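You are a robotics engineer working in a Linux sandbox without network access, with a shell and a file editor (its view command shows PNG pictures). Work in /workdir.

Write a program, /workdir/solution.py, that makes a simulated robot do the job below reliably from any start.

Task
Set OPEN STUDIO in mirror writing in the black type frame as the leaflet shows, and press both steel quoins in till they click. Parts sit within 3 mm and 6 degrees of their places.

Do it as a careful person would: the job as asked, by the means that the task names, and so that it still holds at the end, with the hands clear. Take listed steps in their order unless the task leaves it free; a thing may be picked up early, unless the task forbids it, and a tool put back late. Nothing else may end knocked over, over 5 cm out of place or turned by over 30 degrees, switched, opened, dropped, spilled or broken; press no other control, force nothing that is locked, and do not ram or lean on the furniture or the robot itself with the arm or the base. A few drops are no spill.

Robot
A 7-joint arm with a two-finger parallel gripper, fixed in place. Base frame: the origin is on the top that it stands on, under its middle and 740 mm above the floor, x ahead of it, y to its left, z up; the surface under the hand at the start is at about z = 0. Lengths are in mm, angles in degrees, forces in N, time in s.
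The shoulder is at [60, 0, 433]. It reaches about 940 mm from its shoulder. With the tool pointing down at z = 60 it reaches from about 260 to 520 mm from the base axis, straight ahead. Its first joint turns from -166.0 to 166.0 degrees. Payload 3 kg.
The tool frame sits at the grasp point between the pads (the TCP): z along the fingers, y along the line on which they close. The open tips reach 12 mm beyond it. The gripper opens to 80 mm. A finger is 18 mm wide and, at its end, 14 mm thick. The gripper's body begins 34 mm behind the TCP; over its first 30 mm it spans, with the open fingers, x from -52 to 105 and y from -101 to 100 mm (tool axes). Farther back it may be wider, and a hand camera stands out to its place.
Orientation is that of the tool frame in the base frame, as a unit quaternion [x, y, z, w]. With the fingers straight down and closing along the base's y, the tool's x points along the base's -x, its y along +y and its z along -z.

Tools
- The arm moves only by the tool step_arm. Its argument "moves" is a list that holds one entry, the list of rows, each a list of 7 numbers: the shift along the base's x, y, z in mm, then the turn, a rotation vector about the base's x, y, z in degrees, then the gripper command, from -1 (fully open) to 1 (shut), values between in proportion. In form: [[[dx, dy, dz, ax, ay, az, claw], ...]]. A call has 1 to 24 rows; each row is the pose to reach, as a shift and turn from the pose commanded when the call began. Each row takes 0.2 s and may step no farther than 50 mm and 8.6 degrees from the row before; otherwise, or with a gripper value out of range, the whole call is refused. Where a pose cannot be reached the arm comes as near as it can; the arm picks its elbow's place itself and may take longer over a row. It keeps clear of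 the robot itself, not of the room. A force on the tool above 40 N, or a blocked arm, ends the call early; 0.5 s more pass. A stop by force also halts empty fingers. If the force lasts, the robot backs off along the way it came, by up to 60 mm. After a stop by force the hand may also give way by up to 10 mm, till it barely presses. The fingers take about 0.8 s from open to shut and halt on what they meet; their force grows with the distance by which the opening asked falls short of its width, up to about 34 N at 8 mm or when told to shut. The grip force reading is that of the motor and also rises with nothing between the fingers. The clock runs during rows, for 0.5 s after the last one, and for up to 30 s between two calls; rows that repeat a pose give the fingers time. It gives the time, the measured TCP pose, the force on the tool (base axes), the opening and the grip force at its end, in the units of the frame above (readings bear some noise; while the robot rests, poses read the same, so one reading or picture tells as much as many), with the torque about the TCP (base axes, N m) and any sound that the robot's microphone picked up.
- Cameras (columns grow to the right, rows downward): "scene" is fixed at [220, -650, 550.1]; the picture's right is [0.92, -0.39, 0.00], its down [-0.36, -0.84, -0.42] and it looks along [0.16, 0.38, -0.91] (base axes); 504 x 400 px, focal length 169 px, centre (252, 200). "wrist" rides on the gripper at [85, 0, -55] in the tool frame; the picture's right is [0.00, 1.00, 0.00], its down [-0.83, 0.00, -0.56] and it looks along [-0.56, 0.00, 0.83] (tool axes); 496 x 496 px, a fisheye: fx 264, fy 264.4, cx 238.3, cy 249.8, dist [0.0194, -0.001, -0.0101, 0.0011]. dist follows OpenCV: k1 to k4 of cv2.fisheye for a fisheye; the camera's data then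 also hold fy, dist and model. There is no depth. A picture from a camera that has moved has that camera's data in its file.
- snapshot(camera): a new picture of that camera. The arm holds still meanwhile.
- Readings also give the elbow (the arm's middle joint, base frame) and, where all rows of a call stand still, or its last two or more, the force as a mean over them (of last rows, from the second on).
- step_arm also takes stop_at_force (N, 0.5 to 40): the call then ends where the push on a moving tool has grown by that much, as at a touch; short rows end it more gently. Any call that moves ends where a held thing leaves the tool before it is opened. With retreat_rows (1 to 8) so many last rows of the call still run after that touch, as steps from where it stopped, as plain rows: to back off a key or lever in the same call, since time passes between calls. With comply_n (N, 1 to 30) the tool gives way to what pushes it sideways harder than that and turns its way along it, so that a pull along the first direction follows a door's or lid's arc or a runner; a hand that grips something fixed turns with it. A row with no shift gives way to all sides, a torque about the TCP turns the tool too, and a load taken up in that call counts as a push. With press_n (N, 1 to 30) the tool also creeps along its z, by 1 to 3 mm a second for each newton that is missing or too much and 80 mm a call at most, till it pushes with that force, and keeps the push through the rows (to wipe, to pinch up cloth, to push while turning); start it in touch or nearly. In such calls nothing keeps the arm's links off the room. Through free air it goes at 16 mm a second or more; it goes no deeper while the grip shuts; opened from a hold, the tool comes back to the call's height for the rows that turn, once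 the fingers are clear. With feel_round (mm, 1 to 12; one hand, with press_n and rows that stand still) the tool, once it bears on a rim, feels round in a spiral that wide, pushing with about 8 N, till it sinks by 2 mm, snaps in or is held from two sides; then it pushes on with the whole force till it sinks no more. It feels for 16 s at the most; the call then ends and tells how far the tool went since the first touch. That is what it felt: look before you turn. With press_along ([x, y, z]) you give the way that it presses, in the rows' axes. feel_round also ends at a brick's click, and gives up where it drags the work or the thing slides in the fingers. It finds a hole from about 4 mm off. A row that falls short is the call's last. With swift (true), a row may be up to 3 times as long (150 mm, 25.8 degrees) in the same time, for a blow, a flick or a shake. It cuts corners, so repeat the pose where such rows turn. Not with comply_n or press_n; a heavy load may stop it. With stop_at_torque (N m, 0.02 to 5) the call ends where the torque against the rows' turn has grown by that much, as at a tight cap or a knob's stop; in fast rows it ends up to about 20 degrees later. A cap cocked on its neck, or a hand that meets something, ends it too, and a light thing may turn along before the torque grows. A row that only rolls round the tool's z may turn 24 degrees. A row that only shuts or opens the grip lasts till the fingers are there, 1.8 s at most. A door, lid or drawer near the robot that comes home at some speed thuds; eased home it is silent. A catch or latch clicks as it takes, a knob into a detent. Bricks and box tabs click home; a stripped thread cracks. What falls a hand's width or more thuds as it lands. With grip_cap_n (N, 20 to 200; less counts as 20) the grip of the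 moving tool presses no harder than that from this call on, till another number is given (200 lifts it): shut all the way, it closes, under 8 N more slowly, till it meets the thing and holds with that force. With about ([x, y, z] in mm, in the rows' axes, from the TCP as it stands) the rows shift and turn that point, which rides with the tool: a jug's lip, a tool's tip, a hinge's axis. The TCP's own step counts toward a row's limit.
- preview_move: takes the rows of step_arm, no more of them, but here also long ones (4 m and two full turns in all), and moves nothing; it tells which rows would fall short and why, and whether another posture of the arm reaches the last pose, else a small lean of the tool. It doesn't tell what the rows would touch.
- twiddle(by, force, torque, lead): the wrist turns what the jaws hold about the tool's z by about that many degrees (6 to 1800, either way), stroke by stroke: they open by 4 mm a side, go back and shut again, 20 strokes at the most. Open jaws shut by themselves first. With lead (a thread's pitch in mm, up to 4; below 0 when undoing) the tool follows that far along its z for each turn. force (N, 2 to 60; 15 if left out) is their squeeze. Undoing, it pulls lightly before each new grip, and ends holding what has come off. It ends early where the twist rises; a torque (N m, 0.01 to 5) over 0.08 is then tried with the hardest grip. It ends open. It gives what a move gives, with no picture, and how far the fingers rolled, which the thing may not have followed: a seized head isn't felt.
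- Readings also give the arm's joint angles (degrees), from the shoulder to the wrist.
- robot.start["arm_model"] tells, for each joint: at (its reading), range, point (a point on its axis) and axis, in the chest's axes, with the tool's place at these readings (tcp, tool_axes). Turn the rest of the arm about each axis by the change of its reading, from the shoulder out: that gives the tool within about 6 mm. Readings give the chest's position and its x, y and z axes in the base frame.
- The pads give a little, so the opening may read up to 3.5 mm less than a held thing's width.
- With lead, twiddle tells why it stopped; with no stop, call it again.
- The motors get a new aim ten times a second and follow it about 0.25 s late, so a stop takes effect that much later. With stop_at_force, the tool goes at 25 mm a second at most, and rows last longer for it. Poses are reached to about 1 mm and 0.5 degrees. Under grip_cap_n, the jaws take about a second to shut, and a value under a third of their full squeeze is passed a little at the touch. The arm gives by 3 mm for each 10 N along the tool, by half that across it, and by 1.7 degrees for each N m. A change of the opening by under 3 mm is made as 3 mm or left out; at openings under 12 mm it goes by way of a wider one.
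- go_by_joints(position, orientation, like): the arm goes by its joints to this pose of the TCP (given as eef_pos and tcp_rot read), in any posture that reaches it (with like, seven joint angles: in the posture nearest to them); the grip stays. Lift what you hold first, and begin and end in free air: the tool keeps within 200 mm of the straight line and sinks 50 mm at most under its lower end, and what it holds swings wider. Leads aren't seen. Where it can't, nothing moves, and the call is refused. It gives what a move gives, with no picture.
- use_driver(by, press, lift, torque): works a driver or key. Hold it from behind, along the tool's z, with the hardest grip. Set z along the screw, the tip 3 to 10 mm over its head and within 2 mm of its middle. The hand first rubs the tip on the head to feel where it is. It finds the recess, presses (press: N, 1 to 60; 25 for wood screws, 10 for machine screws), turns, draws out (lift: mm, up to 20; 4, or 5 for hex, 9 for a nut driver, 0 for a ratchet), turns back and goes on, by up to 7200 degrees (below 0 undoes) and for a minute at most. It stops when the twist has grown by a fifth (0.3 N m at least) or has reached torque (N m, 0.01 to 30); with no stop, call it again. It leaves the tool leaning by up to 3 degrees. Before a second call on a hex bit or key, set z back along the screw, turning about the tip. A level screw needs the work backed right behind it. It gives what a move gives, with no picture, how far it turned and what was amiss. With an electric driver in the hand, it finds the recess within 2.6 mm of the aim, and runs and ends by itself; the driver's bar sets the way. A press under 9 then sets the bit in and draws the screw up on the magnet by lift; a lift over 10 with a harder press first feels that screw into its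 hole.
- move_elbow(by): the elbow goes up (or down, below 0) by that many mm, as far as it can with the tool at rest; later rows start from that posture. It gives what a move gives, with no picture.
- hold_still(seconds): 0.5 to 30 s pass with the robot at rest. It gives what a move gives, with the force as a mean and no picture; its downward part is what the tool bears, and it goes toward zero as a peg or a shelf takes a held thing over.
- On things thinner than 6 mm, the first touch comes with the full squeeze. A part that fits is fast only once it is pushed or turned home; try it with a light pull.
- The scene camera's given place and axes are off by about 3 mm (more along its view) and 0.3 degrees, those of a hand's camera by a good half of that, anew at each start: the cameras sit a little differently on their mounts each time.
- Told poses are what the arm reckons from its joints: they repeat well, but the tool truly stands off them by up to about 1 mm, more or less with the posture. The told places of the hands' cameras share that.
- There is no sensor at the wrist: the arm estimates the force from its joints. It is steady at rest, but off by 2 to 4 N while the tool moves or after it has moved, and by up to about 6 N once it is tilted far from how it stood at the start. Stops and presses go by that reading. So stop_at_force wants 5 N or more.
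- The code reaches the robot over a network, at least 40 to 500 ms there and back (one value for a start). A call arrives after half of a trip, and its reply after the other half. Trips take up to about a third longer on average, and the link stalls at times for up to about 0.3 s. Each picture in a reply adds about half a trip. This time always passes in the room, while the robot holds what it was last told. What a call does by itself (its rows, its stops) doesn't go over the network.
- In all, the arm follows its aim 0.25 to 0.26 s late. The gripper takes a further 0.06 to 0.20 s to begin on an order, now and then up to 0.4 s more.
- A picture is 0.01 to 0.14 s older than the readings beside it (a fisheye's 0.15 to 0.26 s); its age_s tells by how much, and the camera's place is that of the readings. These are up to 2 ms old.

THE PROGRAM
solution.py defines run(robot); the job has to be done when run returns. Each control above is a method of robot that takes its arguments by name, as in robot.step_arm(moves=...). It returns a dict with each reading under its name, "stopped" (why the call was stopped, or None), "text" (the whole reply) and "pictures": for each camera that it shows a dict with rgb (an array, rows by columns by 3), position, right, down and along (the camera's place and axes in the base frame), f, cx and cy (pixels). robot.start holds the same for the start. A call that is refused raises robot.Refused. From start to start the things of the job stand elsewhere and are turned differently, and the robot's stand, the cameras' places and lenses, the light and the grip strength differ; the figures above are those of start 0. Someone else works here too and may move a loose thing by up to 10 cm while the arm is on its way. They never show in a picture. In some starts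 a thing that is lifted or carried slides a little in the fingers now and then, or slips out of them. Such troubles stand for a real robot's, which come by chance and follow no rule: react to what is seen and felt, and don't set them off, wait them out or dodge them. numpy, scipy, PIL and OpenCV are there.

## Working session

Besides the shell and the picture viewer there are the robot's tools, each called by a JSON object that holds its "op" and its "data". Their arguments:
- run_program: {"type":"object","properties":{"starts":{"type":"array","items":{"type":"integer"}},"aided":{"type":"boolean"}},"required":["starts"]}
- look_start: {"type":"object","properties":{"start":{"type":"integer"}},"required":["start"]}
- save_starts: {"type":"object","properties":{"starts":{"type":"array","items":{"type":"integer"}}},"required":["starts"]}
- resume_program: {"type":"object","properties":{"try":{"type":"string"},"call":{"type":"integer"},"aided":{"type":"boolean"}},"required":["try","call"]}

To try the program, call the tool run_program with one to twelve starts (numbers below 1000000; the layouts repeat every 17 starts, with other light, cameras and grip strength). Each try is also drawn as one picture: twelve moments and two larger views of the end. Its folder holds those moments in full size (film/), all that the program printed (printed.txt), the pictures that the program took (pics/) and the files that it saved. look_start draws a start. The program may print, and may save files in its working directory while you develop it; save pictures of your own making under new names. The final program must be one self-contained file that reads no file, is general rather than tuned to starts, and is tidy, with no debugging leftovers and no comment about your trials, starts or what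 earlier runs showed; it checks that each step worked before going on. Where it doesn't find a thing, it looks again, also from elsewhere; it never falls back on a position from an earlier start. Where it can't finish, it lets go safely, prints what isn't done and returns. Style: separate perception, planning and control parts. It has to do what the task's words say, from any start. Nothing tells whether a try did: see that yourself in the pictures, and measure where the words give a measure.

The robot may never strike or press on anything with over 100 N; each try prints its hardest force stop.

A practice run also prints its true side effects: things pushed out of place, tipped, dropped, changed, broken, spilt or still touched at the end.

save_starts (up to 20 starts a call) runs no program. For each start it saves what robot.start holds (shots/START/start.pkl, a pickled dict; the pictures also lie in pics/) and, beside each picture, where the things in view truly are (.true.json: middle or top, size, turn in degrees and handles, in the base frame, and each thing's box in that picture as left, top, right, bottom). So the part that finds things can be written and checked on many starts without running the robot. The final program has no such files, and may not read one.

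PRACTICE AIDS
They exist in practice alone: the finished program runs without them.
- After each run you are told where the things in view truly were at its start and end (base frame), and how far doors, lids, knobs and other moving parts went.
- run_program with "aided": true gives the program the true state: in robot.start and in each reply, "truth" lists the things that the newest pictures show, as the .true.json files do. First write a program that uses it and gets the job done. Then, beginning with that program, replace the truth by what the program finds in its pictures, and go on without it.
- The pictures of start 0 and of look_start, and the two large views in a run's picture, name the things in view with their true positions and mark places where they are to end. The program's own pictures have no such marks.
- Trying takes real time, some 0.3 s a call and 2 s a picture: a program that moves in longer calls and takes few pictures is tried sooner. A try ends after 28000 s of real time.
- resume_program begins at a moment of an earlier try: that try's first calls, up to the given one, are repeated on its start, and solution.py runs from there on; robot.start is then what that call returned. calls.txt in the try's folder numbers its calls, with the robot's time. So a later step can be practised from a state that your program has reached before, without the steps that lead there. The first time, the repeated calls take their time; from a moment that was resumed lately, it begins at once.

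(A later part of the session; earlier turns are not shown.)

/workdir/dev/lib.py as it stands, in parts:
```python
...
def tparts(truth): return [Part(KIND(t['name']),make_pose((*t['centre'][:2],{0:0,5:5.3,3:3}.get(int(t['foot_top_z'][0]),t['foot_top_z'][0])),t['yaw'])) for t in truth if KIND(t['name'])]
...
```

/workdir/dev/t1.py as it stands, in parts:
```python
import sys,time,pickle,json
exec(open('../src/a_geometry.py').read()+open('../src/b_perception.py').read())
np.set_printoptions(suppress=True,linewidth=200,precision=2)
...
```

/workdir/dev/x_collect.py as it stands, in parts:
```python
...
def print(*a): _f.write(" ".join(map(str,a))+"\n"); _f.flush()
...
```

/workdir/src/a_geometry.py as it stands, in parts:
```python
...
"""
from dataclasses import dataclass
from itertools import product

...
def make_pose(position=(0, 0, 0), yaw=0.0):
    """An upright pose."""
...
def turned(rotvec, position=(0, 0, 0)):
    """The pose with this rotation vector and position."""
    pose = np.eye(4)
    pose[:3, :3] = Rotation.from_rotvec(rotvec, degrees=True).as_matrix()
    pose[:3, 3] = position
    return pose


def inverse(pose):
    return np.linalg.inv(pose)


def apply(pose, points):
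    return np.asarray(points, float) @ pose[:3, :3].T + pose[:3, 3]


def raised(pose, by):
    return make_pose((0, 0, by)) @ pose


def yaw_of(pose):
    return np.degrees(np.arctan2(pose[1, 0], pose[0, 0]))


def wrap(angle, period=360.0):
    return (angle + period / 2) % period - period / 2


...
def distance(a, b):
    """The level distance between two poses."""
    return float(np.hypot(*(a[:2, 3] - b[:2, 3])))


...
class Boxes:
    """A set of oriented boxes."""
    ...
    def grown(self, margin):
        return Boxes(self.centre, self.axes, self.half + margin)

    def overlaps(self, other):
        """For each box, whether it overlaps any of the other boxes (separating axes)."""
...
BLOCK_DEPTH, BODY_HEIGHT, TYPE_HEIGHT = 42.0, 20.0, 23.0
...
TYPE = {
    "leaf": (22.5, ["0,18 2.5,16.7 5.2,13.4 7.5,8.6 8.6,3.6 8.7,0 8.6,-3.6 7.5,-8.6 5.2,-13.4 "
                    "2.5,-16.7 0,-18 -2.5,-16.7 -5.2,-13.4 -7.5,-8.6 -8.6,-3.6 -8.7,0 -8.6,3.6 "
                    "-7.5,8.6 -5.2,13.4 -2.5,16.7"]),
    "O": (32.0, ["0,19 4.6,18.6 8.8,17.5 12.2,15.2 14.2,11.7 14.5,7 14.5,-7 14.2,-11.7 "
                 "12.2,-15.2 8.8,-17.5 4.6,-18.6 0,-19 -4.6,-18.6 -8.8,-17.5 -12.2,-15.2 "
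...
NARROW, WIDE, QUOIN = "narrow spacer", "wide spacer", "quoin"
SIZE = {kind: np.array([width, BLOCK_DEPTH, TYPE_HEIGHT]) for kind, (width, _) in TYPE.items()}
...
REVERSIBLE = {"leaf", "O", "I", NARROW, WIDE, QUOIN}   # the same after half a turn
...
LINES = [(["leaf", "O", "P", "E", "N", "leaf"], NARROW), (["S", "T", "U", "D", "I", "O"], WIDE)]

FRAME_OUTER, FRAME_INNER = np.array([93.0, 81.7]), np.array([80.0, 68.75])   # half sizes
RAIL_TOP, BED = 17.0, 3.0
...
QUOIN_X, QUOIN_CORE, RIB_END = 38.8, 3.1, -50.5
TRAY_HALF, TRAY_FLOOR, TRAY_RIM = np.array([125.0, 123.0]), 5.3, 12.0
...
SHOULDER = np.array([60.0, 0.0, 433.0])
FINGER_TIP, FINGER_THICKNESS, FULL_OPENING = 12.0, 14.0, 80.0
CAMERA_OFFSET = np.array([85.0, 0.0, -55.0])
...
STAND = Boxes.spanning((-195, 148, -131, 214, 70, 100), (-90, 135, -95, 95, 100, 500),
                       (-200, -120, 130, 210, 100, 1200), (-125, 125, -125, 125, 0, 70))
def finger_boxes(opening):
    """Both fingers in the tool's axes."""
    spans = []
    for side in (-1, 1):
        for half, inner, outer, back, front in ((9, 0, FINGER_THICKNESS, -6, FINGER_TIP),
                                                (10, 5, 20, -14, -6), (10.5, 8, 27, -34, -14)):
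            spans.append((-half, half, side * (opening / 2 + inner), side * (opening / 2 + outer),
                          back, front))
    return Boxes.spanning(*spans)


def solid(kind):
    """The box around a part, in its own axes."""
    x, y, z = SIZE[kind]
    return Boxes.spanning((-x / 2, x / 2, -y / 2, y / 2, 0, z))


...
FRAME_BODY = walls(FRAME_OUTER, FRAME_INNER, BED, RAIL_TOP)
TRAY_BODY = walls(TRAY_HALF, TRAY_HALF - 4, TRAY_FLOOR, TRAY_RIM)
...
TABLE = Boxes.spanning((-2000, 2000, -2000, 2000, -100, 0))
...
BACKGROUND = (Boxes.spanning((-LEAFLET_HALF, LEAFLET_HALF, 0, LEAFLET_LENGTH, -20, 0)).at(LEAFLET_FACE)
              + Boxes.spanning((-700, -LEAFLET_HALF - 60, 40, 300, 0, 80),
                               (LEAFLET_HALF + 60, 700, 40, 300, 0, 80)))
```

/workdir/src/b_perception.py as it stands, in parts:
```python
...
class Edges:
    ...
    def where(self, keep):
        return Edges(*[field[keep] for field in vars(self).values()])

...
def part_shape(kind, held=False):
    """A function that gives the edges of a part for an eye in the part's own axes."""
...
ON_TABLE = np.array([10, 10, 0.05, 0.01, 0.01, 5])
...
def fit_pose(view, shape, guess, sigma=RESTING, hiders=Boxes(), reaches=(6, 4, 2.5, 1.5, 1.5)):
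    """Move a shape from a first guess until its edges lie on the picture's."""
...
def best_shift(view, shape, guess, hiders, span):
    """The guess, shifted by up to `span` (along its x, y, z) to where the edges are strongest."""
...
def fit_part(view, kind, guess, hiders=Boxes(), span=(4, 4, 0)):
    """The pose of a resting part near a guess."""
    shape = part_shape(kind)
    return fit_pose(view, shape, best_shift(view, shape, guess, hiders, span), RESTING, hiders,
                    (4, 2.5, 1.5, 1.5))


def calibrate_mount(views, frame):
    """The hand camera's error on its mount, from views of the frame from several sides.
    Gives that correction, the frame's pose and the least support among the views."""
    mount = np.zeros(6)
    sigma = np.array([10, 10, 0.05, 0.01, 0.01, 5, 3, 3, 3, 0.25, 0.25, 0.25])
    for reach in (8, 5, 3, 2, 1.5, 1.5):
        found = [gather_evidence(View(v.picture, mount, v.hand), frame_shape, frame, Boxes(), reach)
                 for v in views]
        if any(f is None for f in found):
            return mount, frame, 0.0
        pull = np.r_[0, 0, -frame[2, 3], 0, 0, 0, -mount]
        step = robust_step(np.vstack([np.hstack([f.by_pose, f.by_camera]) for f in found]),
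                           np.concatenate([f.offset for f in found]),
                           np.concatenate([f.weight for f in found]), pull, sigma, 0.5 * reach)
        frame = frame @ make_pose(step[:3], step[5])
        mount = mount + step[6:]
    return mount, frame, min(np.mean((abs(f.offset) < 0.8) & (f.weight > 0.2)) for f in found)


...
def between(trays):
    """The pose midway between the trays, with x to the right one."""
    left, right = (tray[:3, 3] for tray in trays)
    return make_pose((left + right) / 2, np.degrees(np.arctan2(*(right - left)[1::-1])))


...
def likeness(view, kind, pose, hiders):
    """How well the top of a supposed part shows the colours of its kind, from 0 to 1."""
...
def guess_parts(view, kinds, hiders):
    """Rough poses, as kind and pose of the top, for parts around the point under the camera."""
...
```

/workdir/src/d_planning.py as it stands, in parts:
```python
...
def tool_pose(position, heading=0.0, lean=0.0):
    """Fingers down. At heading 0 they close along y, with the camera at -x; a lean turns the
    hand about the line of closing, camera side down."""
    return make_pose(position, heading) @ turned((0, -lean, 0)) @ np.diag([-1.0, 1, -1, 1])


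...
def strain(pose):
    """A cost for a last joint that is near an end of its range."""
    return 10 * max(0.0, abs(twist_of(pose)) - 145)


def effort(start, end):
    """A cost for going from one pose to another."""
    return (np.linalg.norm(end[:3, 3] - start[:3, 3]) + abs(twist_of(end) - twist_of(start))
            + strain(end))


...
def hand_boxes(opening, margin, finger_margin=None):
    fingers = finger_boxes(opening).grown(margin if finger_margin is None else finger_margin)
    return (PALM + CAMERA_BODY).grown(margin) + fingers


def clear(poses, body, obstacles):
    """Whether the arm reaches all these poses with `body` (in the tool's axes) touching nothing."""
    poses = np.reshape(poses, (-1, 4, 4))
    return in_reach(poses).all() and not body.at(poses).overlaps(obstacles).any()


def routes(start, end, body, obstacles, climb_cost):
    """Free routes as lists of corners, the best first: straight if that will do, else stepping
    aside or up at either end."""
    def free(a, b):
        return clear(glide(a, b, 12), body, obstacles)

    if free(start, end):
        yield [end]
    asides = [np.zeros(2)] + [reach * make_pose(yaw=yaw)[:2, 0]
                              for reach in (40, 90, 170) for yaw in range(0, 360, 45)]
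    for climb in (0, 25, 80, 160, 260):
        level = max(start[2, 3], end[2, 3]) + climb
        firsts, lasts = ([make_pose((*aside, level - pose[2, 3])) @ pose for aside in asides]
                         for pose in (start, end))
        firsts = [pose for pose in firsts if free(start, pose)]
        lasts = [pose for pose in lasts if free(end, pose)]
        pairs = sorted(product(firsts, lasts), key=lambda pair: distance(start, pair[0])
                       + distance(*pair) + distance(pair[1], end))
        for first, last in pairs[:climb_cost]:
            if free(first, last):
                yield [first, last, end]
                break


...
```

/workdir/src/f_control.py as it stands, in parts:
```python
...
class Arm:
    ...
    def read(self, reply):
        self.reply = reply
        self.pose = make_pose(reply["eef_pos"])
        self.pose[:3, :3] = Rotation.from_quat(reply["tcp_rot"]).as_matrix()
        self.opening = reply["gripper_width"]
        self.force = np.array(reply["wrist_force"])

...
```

```bash
cd /workdir && python3 - <<'E'
p='src/b_perception.py'; s=open(p).read()
s=s.replace('''def calibrate_mount(''','''def fit_held(view, kind, guess, closing):
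    """The pose of a part that is held across its axis `closing`. It may have slid between the
    pads or turned about that axis."""
    shape, across = part_shape(kind, held=True), np.arange(3) == closing
    firm = fit_pose(view, shape, guess, np.r_[0.4, 0.4, 0.2, 0.2, 0.2, 0.2], reaches=(3, 2, 1.5))
    sigma = np.r_[np.where(across, 0.4, 4), np.where(across, 8, 0.3)]
    starts = [best_shift(view, shape, guess @ turned(across * tilt), Boxes(), np.where(across, 0, 9))
              for tilt in ((0,) if firm.support > 0.8 else (0, -7, 7, -15, 15))]
    slid = max((fit_pose(view, shape, start, sigma, reaches=(5, 3, 2, 1.5, 1.5)) for start in starts),
               key=lambda fit: fit.support)
    return slid if slid.support > firm.support + 0.1 else firm


def calibrate_mount(''')
open(p,'w').write(s)
p='src/a_geometry.py'; s=open(p).read()
s=s.replace('''FRAME_OUTER, FRAME_INNER =''','''STOCK = Counter([kind for letters, spacer in LINES for kind in (*letters, spacer)] + [QUOIN] * 2)

FRAME_OUTER, FRAME_INNER =''',1).replace("WIDE)]\n\nSTOCK","WIDE)]\nSTOCK").replace("from dataclasses import dataclass","from collections import Counter\nfrom dataclasses import dataclass")
open(p,'w').write(s)
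E
cat > src/c_bench.py <<'E'


# ======================================================================================
# Perception: what is known about the bench
# ======================================================================================

@dataclass(eq=False)
class Part:
    kind: str
    pose: np.ndarray
    quality: float = 1.0

    def body(self):
        return solid(self.kind).at(self.pose)


class Bench:
    """Where the trays, the leaflet, the frame and the loose parts were last seen."""

    def __init__(self, trays, leaflet, frame):
        self.trays, self.leaflet, self.frame = trays, leaflet, frame
        self.parts = []

    def in_frame(self, point):
        return (abs(apply(inverse(self.frame), point)[:2]) < FRAME_INNER).all()

    def floor(self, point):
        """The height of the surface under a point."""
        if self.in_frame(point):
            return BED
        on_tray = any((abs(apply(inverse(t), point)[:2]) < TRAY_HALF).all() for t in self.trays)
        return TRAY_FLOOR if on_tray else 0.0

    def bodies(self, without=None):
        return sum((part.body() for part in self.parts if part is not without), Boxes())

    def furniture(self):
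        return STAND + BACKGROUND.at(self.leaflet)

    def obstacles(self, without=None):
        return (STAND.grown(4) + BACKGROUND.at(self.leaflet) + TABLE + TRAY_BODY.at(self.trays)
                + FRAME_BODY.at(self.frame) + self.bodies(without))

    def missing(self):
        return list(STOCK - Counter(part.kind for part in self.parts))

    def move_frame(self, pose):
        """Take a new pose of the frame; what lies in it goes along."""
        for part in self.parts:
            if self.in_frame(part.pose[:3, 3]):
                part.pose = pose @ inverse(self.frame) @ part.pose
        self.frame = pose

    def track_frame(self, view):
        """Refit the frame in a close view. Gives whether it was there."""
        hiders = self.furniture() + self.bodies()
        fit = fit_pose(view, frame_shape, self.frame, ON_TABLE, hiders)
        if fit.support > 0.5:
            self.move_frame(fit.pose)
        return fit.support > 0.5

    def judge(self, view, kind, guess, hiders, span):
        """A part fitted near a guess, and which share of it is in view."""
        fit = fit_part(view, kind, guess, hiders, span)
        return Part(kind, fit.pose, fit.support * likeness(view, kind, fit.pose, hiders)), fit.seen

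    def track(self, view, part):
        """Refit a part in a close view, and forget it if it is gone. Gives whether it was there."""
        hiders = self.furniture() + self.bodies(without=part) + FRAME_BODY.at(self.frame).grown(-1)
        found, _ = self.judge(view, part.kind, part.pose, hiders, search_span(part.kind))
        if found.quality < 0.4:
            self.parts.remove(part)
            return False
        part.pose, part.quality = found.pose, max(found.quality, part.quality)
        return True

    def discover(self, view, kinds):
        """Look for parts of these kinds all over a view; better finds replace worse ones."""
        finds, hiders = [], self.furniture()
        for kind, top in guess_parts(view, kinds, hiders):
            point = top[:3, 3]
            for _ in range(2):
                floor = self.floor(point)
                point = view.eye + (top[:3, 3] - view.eye) * (
                    (floor + min(SIZE[kind][2], 21.5) - view.eye[2]) / (top[2, 3] - view.eye[2]))
            guess = make_pose((*point[:2], floor), yaw_of(top))
            part, seen = self.judge(view, kind, guess, hiders, search_span(kind))
            if part.quality > 0.55 and seen > 0.8:
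                finds.append(part)
        known, self.parts = self.parts, []
        for part in sorted(known + finds, key=lambda part: -part.quality):
            if part.kind in self.missing() and not part.body().grown(-2.5).overlaps(self.bodies()):
                self.parts.append(part)


def search_span(kind):
    return (24, 7, 0) if kind in (NARROW, WIDE) else (4, 4, 0)
E
cat > src/e_planning.py <<'E'


# ======================================================================================
# Planning: places, grips, landings and pushes
# ======================================================================================

HOVER, CARRY = 45.0, 32.0   # heights over a place of work, with the hand empty and loaded
RELEASE = 6.0               # how far the fingers open to let go


@dataclass(eq=False)
class Place:
    """Where a part belongs, in the frame's axes. It is let go one of `setbacks` behind that,
    where the fingers have room, and `drop` above the bed."""
    kind: str
    home: np.ndarray
    setbacks: tuple
    drop: float = 0.0
    ends_line: bool = False


def lay_out():
    """All places in the leaflet's order, each line packed to the right and to the far rail."""
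    places, y = [], FRAME_INNER[1]
    for letters, spacer in LINES:
        x = FRAME_INNER[0]
        setbacks = (19, 25, 31) if spacer == NARROW else (19,)
        for number, kind in enumerate(letters, 1):
            home = make_pose((x - SIZE[kind][0] / 2, y - BLOCK_DEPTH / 2, BED))
            places.append(Place(kind, home, setbacks, ends_line=number == len(letters)))
            x -= SIZE[kind][0]
        y -= BLOCK_DEPTH + SIZE[spacer][1]
        home = make_pose((0, y + SIZE[spacer][1] / 2, BED))
        places.append(Place(spacer, home, (19, 25, 31)) if spacer == NARROW else
                      Place(spacer, home, (2.5,), drop=12.8))
    middle = (y - FRAME_INNER[1]) / 2
    return places + [Place(QUOIN, make_pose((x, middle, BED)), (0.5,)) for x in (QUOIN_X, -QUOIN_X)]


def misplacement(bench, part, place):
    """How far a part lies from a place, along the frame's axes, and by how much it is turned."""
    error = inverse(bench.frame @ place.home) @ part.pose
    return error[:3, 3], wrap(yaw_of(error), 180 if part.kind in REVERSIBLE else 360)


@dataclass
class Grip:
    """`hold` is the tool's pose in the part's axes, `closing` the axis that the fingers close
    along. Closing from `opening` draws the part by `drag` along the tool's y."""
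    hold: np.ndarray
    closing: int
    width: float
    opening: float
    drag: float
    cost: float

    def at(self, pose):
        return pose @ self.hold @ make_pose((0, self.drag, 0))


def grips(kind, for_setting):
    """Ways to take a part, the plainest first. For setting it, the hand is upright and the
    fingers close where the frame has room for them."""
    size, plain = SIZE[kind], 0 if kind == QUOIN else 1
    axes = [plain] if for_setting else [axis for axis in (0, 1) if size[axis] < 60]
    leans = [0] if for_setting else [0, -15, 15, -30, 30, -42, 42, -52]
    heights = (3.5, 8, 12) if kind in TYPE else (3.5, 8)
    if for_setting:
        heights = {WIDE: (11,), QUOIN: (8,)}.get(kind, heights)
    shifts = {"I": (0, -3.5, 3.5), NARROW: (0, -30, 30), WIDE: (0, -30, 30)}.get(kind, (0,))
    found = []
    for axis, side, lean, height, shift, drag, play in product(
            axes, (0, 180), leans, heights, shifts, (0, -6, 6, -12, 12), (7, 3)):
        opening = size[axis] + 2 * (abs(drag) + play)
        if opening > FULL_OPENING or (shift and (axis == 0 or for_setting and kind != "I")):
            continue
        tilt = np.radians(abs(lean))
        tcp = (shift, 0, height + FINGER_TIP * np.cos(tilt) + 9 * np.sin(tilt))
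        hold = tool_pose(tcp, side + 90 * (1 - axis), lean)
        if lean:   # keep the tips, rather than the TCP, on the part's middle
            hold[:2, 3] -= 6 * hold[:2, 2]
        cost = 8 * abs(lean) + 25 * height + 5 * abs(shift) + 25 * abs(drag) - 60 * play
        found.append(Grip(hold, axis, size[axis], opening, drag, cost))
    return sorted(found, key=lambda grip: grip.cost)


def column(pose, height):
    """Poses on the way straight up from a pose."""
    return np.array([raised(pose, z) for z in np.linspace(0, height, 4)])


def can_take(kind, pose, grip, obstacles):
    at = grip.at(pose)
    load = solid(kind).at(inverse(grip.hold) @ make_pose((0, 0, 1)))
    return (clear(column(at, HOVER), hand_boxes(grip.opening, 3, 1), obstacles)
            and clear(at, hand_boxes(grip.width, 3, 0.5) + load, obstacles))


def find_landing(bench, place, hold, obstacles):
    """The least setback at which the hand has room to set a part that it holds so, or None."""
    opening = SIZE[place.kind][0 if place.kind == QUOIN else 1] + RELEASE
    for setback in place.setbacks:
        at = bench.frame @ place.home @ make_pose((-1, -setback, place.drop)) @ hold
        if clear(column(at, CARRY), hand_boxes(opening, 2.5, 0.3), obstacles):
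            return setback
    return None


def holds_at_place(kind, hold):
    """The same hold with the part's axes either way round, where that makes no difference."""
    return [make_pose(yaw=yaw) @ hold for yaw in ((0, 180) if kind in REVERSIBLE else (0,))]


def setting_grips(bench, part, pose, place, current):
    """Grips that take a part at `pose` and can set it at its place, the best first."""
    obstacles, options, landings = bench.obstacles(without=part), [], {}
    for grip in grips(part.kind, for_setting=True):
        key = grip.hold.tobytes()
        if key not in landings:
            landings[key] = [bench.frame @ place.home @ hold
                             for hold in holds_at_place(part.kind, grip.hold)
                             if find_landing(bench, place, hold, obstacles) is not None]
        if landings[key]:
            at = grip.at(pose)
            onward = min(effort(at, landing) for landing in landings[key])
            options.append((grip.cost + effort(current, at) / 3 + onward, grip))
    for _, grip in sorted(options, key=lambda option: option[0]):
        if can_take(part.kind, pose, grip, obstacles):
            yield grip


def fetching_grips(bench, part):
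    """Any grips that take a part, the plainest first."""
    obstacles = bench.obstacles(without=part)
    ranked = sorted(grips(part.kind, for_setting=False),
                    key=lambda grip: grip.cost + strain(grip.at(part.pose)))
    return (grip for grip in ranked if can_take(part.kind, part.pose, grip, obstacles))


def resting_poses(bench, part, hold, width, place, current):
    """Free poses on the trays to put a held part down at, from which it can then be set."""
    obstacles = bench.obstacles(without=part)
    spots = range(-90, 91, 30)
    poses = [tray @ make_pose((x, y, TRAY_FLOOR), yaw)
             for tray, x, y, yaw in product(bench.trays, spots, spots, range(0, 360, 30))]
    room = Boxes(solid(part.kind).centre + (0, 0, 1), np.eye(3), solid(part.kind).half + (10, 10, 0))
    for pose in sorted(poses, key=lambda pose: effort(current, pose @ hold)):
        if (not room.at(pose).overlaps(obstacles).any()
                and clear(column(pose @ hold, CARRY), hand_boxes(width + RELEASE, 8, 1), obstacles)):
            grip = next(setting_grips(bench, part, pose, place, current), None)
            if grip and not grip.drag:
                yield pose


def pushes(bench, part, place, current):
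    """Tool poses at which the shut fingers begin and end a push of a part to its place."""
    shift, _ = misplacement(bench, part, place)
    obstacles, options = bench.obstacles(without=part), []
    tips = RAIL_TOP + 1.3 if part.kind in TYPE else BED + 3
    for heading, lean in product(range(0, 360, 90), (0, -15, 15)):
        if lean and heading % 180:
            continue
        behind = SIZE[part.kind][1] / 2 + (9 if heading % 180 else FINGER_THICKNESS)
        tilt = np.radians(abs(lean))
        z = tips - BED + FINGER_TIP * np.cos(tilt) + 9 * np.sin(tilt)
        start, end = (bench.frame @ place.home @ tool_pose((shift[0], y - behind, z), heading, lean)
                      for y in (shift[1] - 2, 0.5))
        if (clear(column(start, CARRY), hand_boxes(0, 2.5, 0.4), obstacles)
                and clear(end, hand_boxes(0, 2.5, -1.5), obstacles)):
            options.append((effort(current, start) + 15 * abs(lean), start, end))
    return [option[1:] for option in sorted(options, key=lambda option: option[0])]
E
python3 - <<'E'
p='/workdir/src/d_planning.py'; s=open(p).read()
s=s.replace("def routes(start, end, body, obstacles, climb_cost):","def routes(start, end, body, obstacles):").replace("pairs[:climb_cost]","pairs[:80]")
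open(p,'w').write(s)
E
cat > dev/p1.py <<'E'
exec(open('/workdir/dev/lib.py').read())
def layout(s):
    T=[]
    for c in('scene','wrist'):
        for t in json.load(open(f'/workdir/shots/{s}/pics/000_{c}.true.json'))['things']:
            if not any(u['name']==t['name'] and u['centre']==t['centre'] for u in T): T.append(t)
    P=tparts(T); g=lambda k:[p for p in P if p.kind==k][0]
    q=g(QUOIN); P.append(Part(QUOIN,q.pose@make_pose((90,0,0))))
    n=g('N').pose; t1=make_pose((*n[:2,3],0),yaw_of(n)+5)@make_pose((-5,-80,0)); t2=raised(g(NARROW).pose,-5.3)@make_pose((26,22,0))
    F=[t for t in T if t['name']=='type frame'][0]
    mid=between([t1,t2]); mid=make_pose(mid[:3,3],round(yaw_of(mid)/45)*45)
    B=Bench([t1,t2],mid@make_pose((-30,148,0)),make_pose((*F['centre'][:2],0),F['yaw'])); B.parts=P
    return B
if __name__=='__main__':
  for s in range(17):
    B=layout(s); cur=tool_pose((*B.frame[:2,3],90)); out=[]; t0=time.time(); done=[]
    for place in lay_out():
        part=min((p for p in B.parts if p.kind==place.kind and p not in done),key=lambda p:distance(p.pose,B.trays[0]))
        g=next(setting_grips(B,part,part.pose,place,cur),None); note=''
        if g is None:
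            f=next(fetching_grips(B,part),None)
            if f is None: note='NOFETCH'
            else:
                r=next(resting_poses(B,part,f.hold,f.width,place,f.at(part.pose)),None)
                note='fetch(lean %d,drag %d)'%(np.degrees(np.arccos(-f.hold[2,2])),f.drag)
                if r is None: note+='NOREST'
                else: part.pose=r; g=next(setting_grips(B,part,part.pose,place,cur),None)
        if g:
            if g.drag: note+='d%d'%g.drag
            if g.hold[2,3]>16 and place.kind not in (WIDE,QUOIN): note+='h%d'%(g.hold[2,3]-12)
            sb=[x for x in (find_landing(B,place,h,B.obstacles(part)) for h in holds_at_place(part.kind,g.hold)) if x is not None][0]
            if sb>19: note+='sb%d'%sb
            part.pose=B.frame@place.home@make_pose((0,-sb,0))
            if place.kind!=QUOIN and not pushes(B,part,place,cur): note+='NOPUSH'
        part.pose=B.frame@place.home; done.append(part)
        if note: out.append(place.kind[:6]+':'+note)
    print(s,round(time.time()-t0,1),*out)
E
OMP_NUM_THREADS=1 python3 dev/p1.py
```

```text
0 0.8 P:h8 E:d6h12 N:d6h8 leaf:h8 narrow:sb25 S:h8 D:h8 O:fetch(lean 15,drag 0) quoin:fetch(lean 29,drag 0)NOREST
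1 1.4 P:h8 E:d-6h8 N:h8 leaf:h8 narrow:sb25 S:h8 T:fetch(lean 0,drag 0) U:h8 D:h8 I:fetch(lean 42,drag 0)h8 quoin:fetch(lean 29,drag 0)NOREST
2 1.0 P:h8 E:d-12h8 N:d-12h8 leaf:h8 narrow:sb25 S:h8 U:fetch(lean 15,drag 0) D:d-12h8 I:fetch(lean 29,drag 0)NOREST quoin:fetch(lean 15,drag 0)
3 0.4 P:d-12h8 E:fetch(lean 0,drag 0) N:d12h8 leaf:h8 narrow:sb25 S:d-12h8 U:h8 D:d6h8 I:h8
4 0.6 P:h8 E:d6h8 N:h12 leaf:h8 narrow:sb25 S:h8 U:h8 D:h8 I:d-12 quoin:fetch(lean 29,drag -6)NOREST
5 0.9 leaf:sb31 O:sb31 P:h8sb25 E:d6h8sb25 N:h8sb25 leaf:h8 narrow:sb25 S:h8 U:h8 D:h8 I:fetch(lean 15,drag -6) quoin:fetch(lean 29,drag -6)NOREST
6 1.7 P:fetch(lean 15,drag 0) E:fetch(lean 0,drag 0) N:d6h12 leaf:h8 narrow:sb25 S:h8 T:d-6h8 U:h8 D:h8 I:fetch(lean 51,drag -12)NOREST quoin:fetch(lean 15,drag 0)
7 1.5 P:h8 E:d-6h8 N:h12 leaf:h8 narrow:sb25 S:h8 T:fetch(lean 0,drag 0) U:h8 D:h8 I:fetch(lean 51,drag 0)NOREST quoin:fetch(lean 29,drag 0)NOREST
8 0.7 P:fetch(lean 15,drag 0) E:h12 N:d6h12 leaf:h8 narrow:sb25 S:fetch(lean 29,drag 0) T:fetch(lean 0,drag 0) D:d12h8 O:h8
9 0.7 P:fetch(lean 15,drag 0) E:d-6h8 N:h12 leaf:h8 narrow:sb25 S:h8 T:fetch(lean 0,drag 0) D:h8 I:fetch(lean 15,drag 0)
10 1.5 P:h8 E:d-6h8 N:h12 leaf:h8 narrow:sb25 S:h8 T:fetch(lean 0,drag 0) U:h8 D:h8 I:fetch(lean 29,drag 6)NOREST O:h8 quoin:fetch(lean 29,drag 0)NOREST
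11 5.4 leaf:d-6h8 P:h8 E:d6h8 N:fetch(lean 0,drag 0)NOREST leaf:fetch(lean 0,drag 0)NOREST narrow:sb25 S:NOFETCH D:h8 I:h8
12 1.0 P:fetch(lean 15,drag 0) E:d-12h8 N:d-12h12 leaf:h8 narrow:sb25 S:h8 T:h8 D:fetch(lean 0,drag 0) I:fetch(lean 15,drag 0)
13 1.8 O:fetch(lean 0,drag 0) P:h8 E:d-6h8 N:h12 leaf:h8 narrow:sb25 S:h8 T:fetch(lean 0,drag 0) U:h8 D:h8 I:NOFETCH quoin:fetch(lean 29,drag 0)NOREST
14 1.8 P:d6h8 E:d-6h8 N:h12 leaf:h8 narrow:sb25 S:h8 T:d6h8 D:h8 I:NOFETCH O:fetch(lean 15,drag 0) quoin:fetch(lean 29,drag -6)NOREST
15 0.5 O:h8 P:fetch(lean 0,drag 0) E:d6h8 N:h12 leaf:h8 narrow:sb25 S:fetch(lean 15,drag 0) D:h8 O:h8
16 0.8 P:h8 E:d-6h8 N:h12 leaf:h8 narrow:fetch(lean 0,drag 0)sb25 S:h8 D:h8 I:fetch(lean 15,drag -6) quoin:fetch(lean 15,drag 0)
```

```bash
cd /workdir && python3 - <<'E'
p='src/e_planning.py'; s=open(p).read()
s=s.replace("places.append(Place(spacer, home, (19, 25, 31)) if","places.append(Place(spacer, home, (24,)) if")
a=s.index("@dataclass\nclass Grip");b=s.index("def column(")
s=s[:a]+'''@dataclass
class Grip:
    """`hold` is the tool's pose in the part's axes, `closing` the axis that the fingers close
    along. Closing from `opening` draws the part by `drag` along the tool's y and turns it by
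    `skew`."""
    hold: np.ndarray
    closing: int
    width: float
    opening: float
    drag: float
    skew: float
    cost: float

    def at(self, pose):
        return pose @ make_pose(yaw=self.skew) @ self.hold @ make_pose((0, self.drag, 0))


def fingertip_pose(point, heading, lean):
    """The tool's pose with the fingertips over a point and their lowest edge at its height."""
    tilt = np.radians(abs(lean))
    pose = tool_pose(point, heading, lean)
    pose[:3, 3] += (*(-6 * pose[:2, 2]), FINGER_TIP * np.cos(tilt) + FINGER_HALF * np.sin(tilt))
    return pose


@cache
def grips(kind, for_setting):
    """Ways to take a part, the plainest first. For setting it, the hand is upright and the
    fingers close where the frame has room for them."""
    size = SIZE[kind]
    heights = {3.5: 0, 8: 80, 12: 400} if kind in TYPE else {3.5: 0, 8: 80}
    if for_setting:
        axes, leans, skews = [0 if kind == QUOIN else 1], [0], [0]
        heights = {WIDE: {11: 0}, QUOIN: {8: 0}}.get(kind, heights)
        shifts = (-3.5, 3.5) if kind == "I" else (0,)
    else:
        axes = [axis for axis in (0, 1) if size[axis] < 60]
        leans, skews = (0, -15, 15, -30, -38, -45), (0, -18, 18, -32, 32, -42, 42)
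        shifts = (0, -30, 30) if kind in (NARROW, WIDE) else (0,)
    found = []
    for axis, side, lean, height, shift, skew, drag, play in product(
            axes, (0, 180), leans, heights, shifts, skews, (0, -6, 6, -12, 12), (7, 3)):
        slant = np.radians(abs(skew))
        span = size[axis] / np.cos(slant) + 2 * FINGER_HALF * np.tan(slant)
        on_faces = span * np.sin(slant) + 2 * FINGER_HALF * np.cos(slant) < size[1 - axis]
        opening = span + 2 * (abs(drag) + play)
        if opening <= FULL_OPENING and (not skew or on_faces and not drag):
            hold = fingertip_pose((shift, 0, height), side + 90 * (1 - axis), lean)
            cost = (8 * abs(lean) + heights[height] + 5 * abs(shift) + 25 * abs(drag)
                    + 25 * abs(skew) - 50 * play)
            found.append(Grip(hold, axis, size[axis], opening, drag, skew, cost))
    return sorted(found, key=lambda grip: grip.cost)


'''+s[b:]
s=s.replace("hand_boxes(width + RELEASE, 8, 1)","hand_boxes(width + RELEASE, 3, 1)")
s=s.replace('''        behind = SIZE[part.kind][1] / 2 + (9 if heading % 180 else FINGER_THICKNESS)
        tilt = np.radians(abs(lean))
        z = tips - BED + FINGER_TIP * np.cos(tilt) + 9 * np.sin(tilt)
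        start, end = (bench.frame @ place.home @ tool_pose((shift[0], y - behind, z), heading, lean)
''','''        behind = SIZE[part.kind][1] / 2 + (FINGER_HALF if heading % 180 else FINGER_THICKNESS)
        start, end = (bench.frame @ place.home
                      @ fingertip_pose((shift[0], y - behind, tips - BED), heading, lean)
''')
open(p,'w').write(s)
p='src/a_geometry.py'; s=open(p).read()
s=s.replace("FINGER_TIP, FINGER_THICKNESS, FULL_OPENING = 12.0, 14.0, 80.0","FINGER_TIP, FINGER_HALF, FINGER_THICKNESS, FULL_OPENING = 12.0, 9.0, 14.0, 80.0").replace("((9, 0, FINGER_THICKNESS","((FINGER_HALF, 0, FINGER_THICKNESS").replace("from itertools","from functools import cache\nfrom itertools")
open(p,'w').write(s)
p='dev/p1.py'; s=open(p).read()
s=s.replace("'fetch(lean %d,drag %d)'%(np.degrees(np.arccos(-f.hold[2,2])),f.drag)","'fetch(l%.0f,d%d,s%d,a%d)'%(np.degrees(np.arccos(-f.hold[2,2])),f.drag,f.skew,f.closing)").replace("g.hold[2,3]>16","g.hold[2,3]>21").replace("sb>19","sb>19 and place.kind!=NARROW")
open(p,'w').write(s)
E
OMP_NUM_THREADS=1 python3 dev/p1.py
```

```text
0 0.6 E:d12 N:d6 O:fetch(l15,d0,s0,a1) quoin:fetch(l30,d0,s0,a1)
1 1.2 E:d-6 T:fetch(l0,d0,s0,a0) I:fetch(l38,d0,s0,a1) quoin:fetch(l15,d6,s0,a0)
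2 1.6 E:d-12 N:d-12 U:fetch(l15,d0,s0,a1) D:d-12 I:fetch(l38,d0,s0,a0) quoin:fetch(l15,d0,s0,a0)
3 0.4 P:d-12 E:fetch(l0,d0,s0,a0) N:d12 S:d-12 D:d6
4 1.4 E:d6 N:d6 I:d-12 quoin:fetch(l30,d6,s0,a1)NOREST
5 0.6 leaf:sb31 O:sb31 P:sb25 E:d6sb25 N:sb25 I:fetch(l15,d-6,s0,a0) quoin:fetch(l30,d6,s0,a1)
6 1.3 P:fetch(l15,d0,s0,a0) E:fetch(l0,d0,s0,a0) N:d12 T:d-6 I:NOFETCH quoin:fetch(l15,d0,s0,a1)
7 1.8 E:d-6 N:d-6 T:fetch(l0,d0,s0,a0) I:fetch(l45,d0,s0,a0) quoin:fetch(l15,d6,s0,a0)
8 0.7 P:fetch(l15,d0,s0,a0) E:d6 N:d12 S:fetch(l30,d0,s0,a0) T:fetch(l0,d0,s0,a0) D:d12
9 0.6 P:fetch(l15,d0,s0,a1) E:d-6 N:d-6 T:fetch(l0,d0,s0,a0) I:fetch(l15,d0,s0,a1)
10 0.8 E:d-6 N:d6 T:fetch(l0,d0,s0,a0) I:fetch(l45,d0,s0,a0) quoin:fetch(l15,d6,s0,a0)
11 4.9 leaf:d-6 E:d6 N:fetch(l0,d0,s0,a0)NOREST leaf:fetch(l0,d0,s0,a0)NOREST S:fetch(l38,d0,s18,a0)
12 0.8 P:fetch(l15,d0,s0,a0) E:d-12 N:d-12h12 D:fetch(l0,d0,s0,a0) I:fetch(l15,d0,s0,a0)
13 1.1 O:fetch(l0,d0,s0,a0) E:d-6 N:d-6 T:fetch(l0,d0,s0,a0) I:NOFETCH quoin:fetch(l15,d6,s0,a0)
14 1.8 P:d6 E:d-6 N:d-6 T:d6 I:fetch(l45,d0,s-18,a0) O:fetch(l15,d0,s0,a0) quoin:fetch(l30,d6,s0,a1)
15 0.5 P:fetch(l0,d0,s0,a0) E:d6 N:d6 S:fetch(l15,d0,s0,a0)
16 0.7 E:d-6 N:d6 narrow:fetch(l0,d0,s0,a1) I:fetch(l15,d-6,s0,a1) quoin:fetch(l15,d0,s0,a0)
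```

```bash
cd /workdir && python3 - <<'E'
p='src/e_planning.py'; s=open(p).read()
s=s.replace('''    `skew`."""''','''    `skew`. A leaning hand comes and goes straight from above or, if `slanting`, along its axis."""''')
s=s.replace('''    skew: float
    cost: float
''','''    skew: float
    slanting: bool
    cost: float
''')
s=s.replace('''make_pose((0, self.drag, 0))

''','''make_pose((0, self.drag, 0))

    def above(self, pose, height):
        at = self.at(pose)
        return make_pose(height * at[:3, 2] / at[2, 2]) @ at if self.slanting else raised(at, height)

''',1)
s=s.replace("found.append(Grip(hold, axis, size[axis], opening, drag, skew, cost))","found += [Grip(hold, axis, size[axis], opening, drag, skew, slanting, cost + slanting)\n                      for slanting in {False, lean != 0}]")
s=s.replace('''    at = grip.at(pose)
    load = solid(kind).at(inverse(grip.hold) @ make_pose((0, 0, 1)))
    return (clear(column(at, HOVER), hand_boxes(grip.opening, 3, 1), obstacles)
            and clear(at, hand_boxes(grip.width, 3, 0.5) + load, obstacles))
''','''    way = np.array([grip.above(pose, height) for height in np.linspace(0, HOVER, 7)])
    return (clear(way, hand_boxes(grip.opening, 3, 1), obstacles)
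            and clear(way, hand_boxes(grip.width, 3, 0.5) + load_boxes(kind, grip.hold), obstacles))
''')
s=s.replace('''def can_take(''','''def load_boxes(kind, hold):
    """A held part in the tool's axes, just clear of the surface that it stands on."""
    return solid(kind).at(inverse(hold) @ make_pose((0, 0, 0.8)))


def can_take(''')
s=s.replace("(0, -15, 15, -30, -38, -45)","(0, -15, 15, -30, -38, -44, -49)")
open(p,'w').write(s)
E
OMP_NUM_THREADS=1 python3 dev/p1.py | grep -E "^(1|2|6|7|10|11|13|14) "
```

```text
1 1.6 E:d-6 T:fetch(l0,d0,s0,a0) I:fetch(l38,d0,s0,a1) quoin:fetch(l15,d6,s0,a0)
2 1.8 E:d-12 N:d-12 U:fetch(l15,d0,s0,a1) D:d-12 I:fetch(l38,d0,s0,a0) quoin:fetch(l15,d0,s0,a0)
6 1.6 P:fetch(l15,d0,s0,a0) E:fetch(l0,d0,s0,a0) N:d12 T:d-6 I:fetch(l44,d-6,s0,a1) quoin:fetch(l15,d0,s0,a1)
7 2.2 E:d-6 N:d-6 T:fetch(l0,d0,s0,a0) I:fetch(l49,d0,s0,a0) quoin:fetch(l15,d6,s0,a0)
10 1.0 E:d-6 N:d6 T:fetch(l0,d0,s0,a0) I:fetch(l44,d0,s0,a0) quoin:fetch(l15,d6,s0,a0)
11 5.6 leaf:d-6 E:d6 N:fetch(l0,d0,s0,a0)NOREST leaf:fetch(l0,d0,s0,a0)NOREST S:fetch(l38,d0,s18,a0)
13 3.0 O:fetch(l0,d0,s0,a0) E:d-6 N:d-6 T:fetch(l0,d0,s0,a0) I:fetch(l49,d0,s32,a0) quoin:fetch(l15,d6,s0,a0)
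14 2.3 P:d6 E:d-6 N:d-6 T:d6 I:fetch(l44,d0,s-18,a0) O:fetch(l15,d0,s0,a0) quoin:fetch(l30,d6,s0,a1)
```

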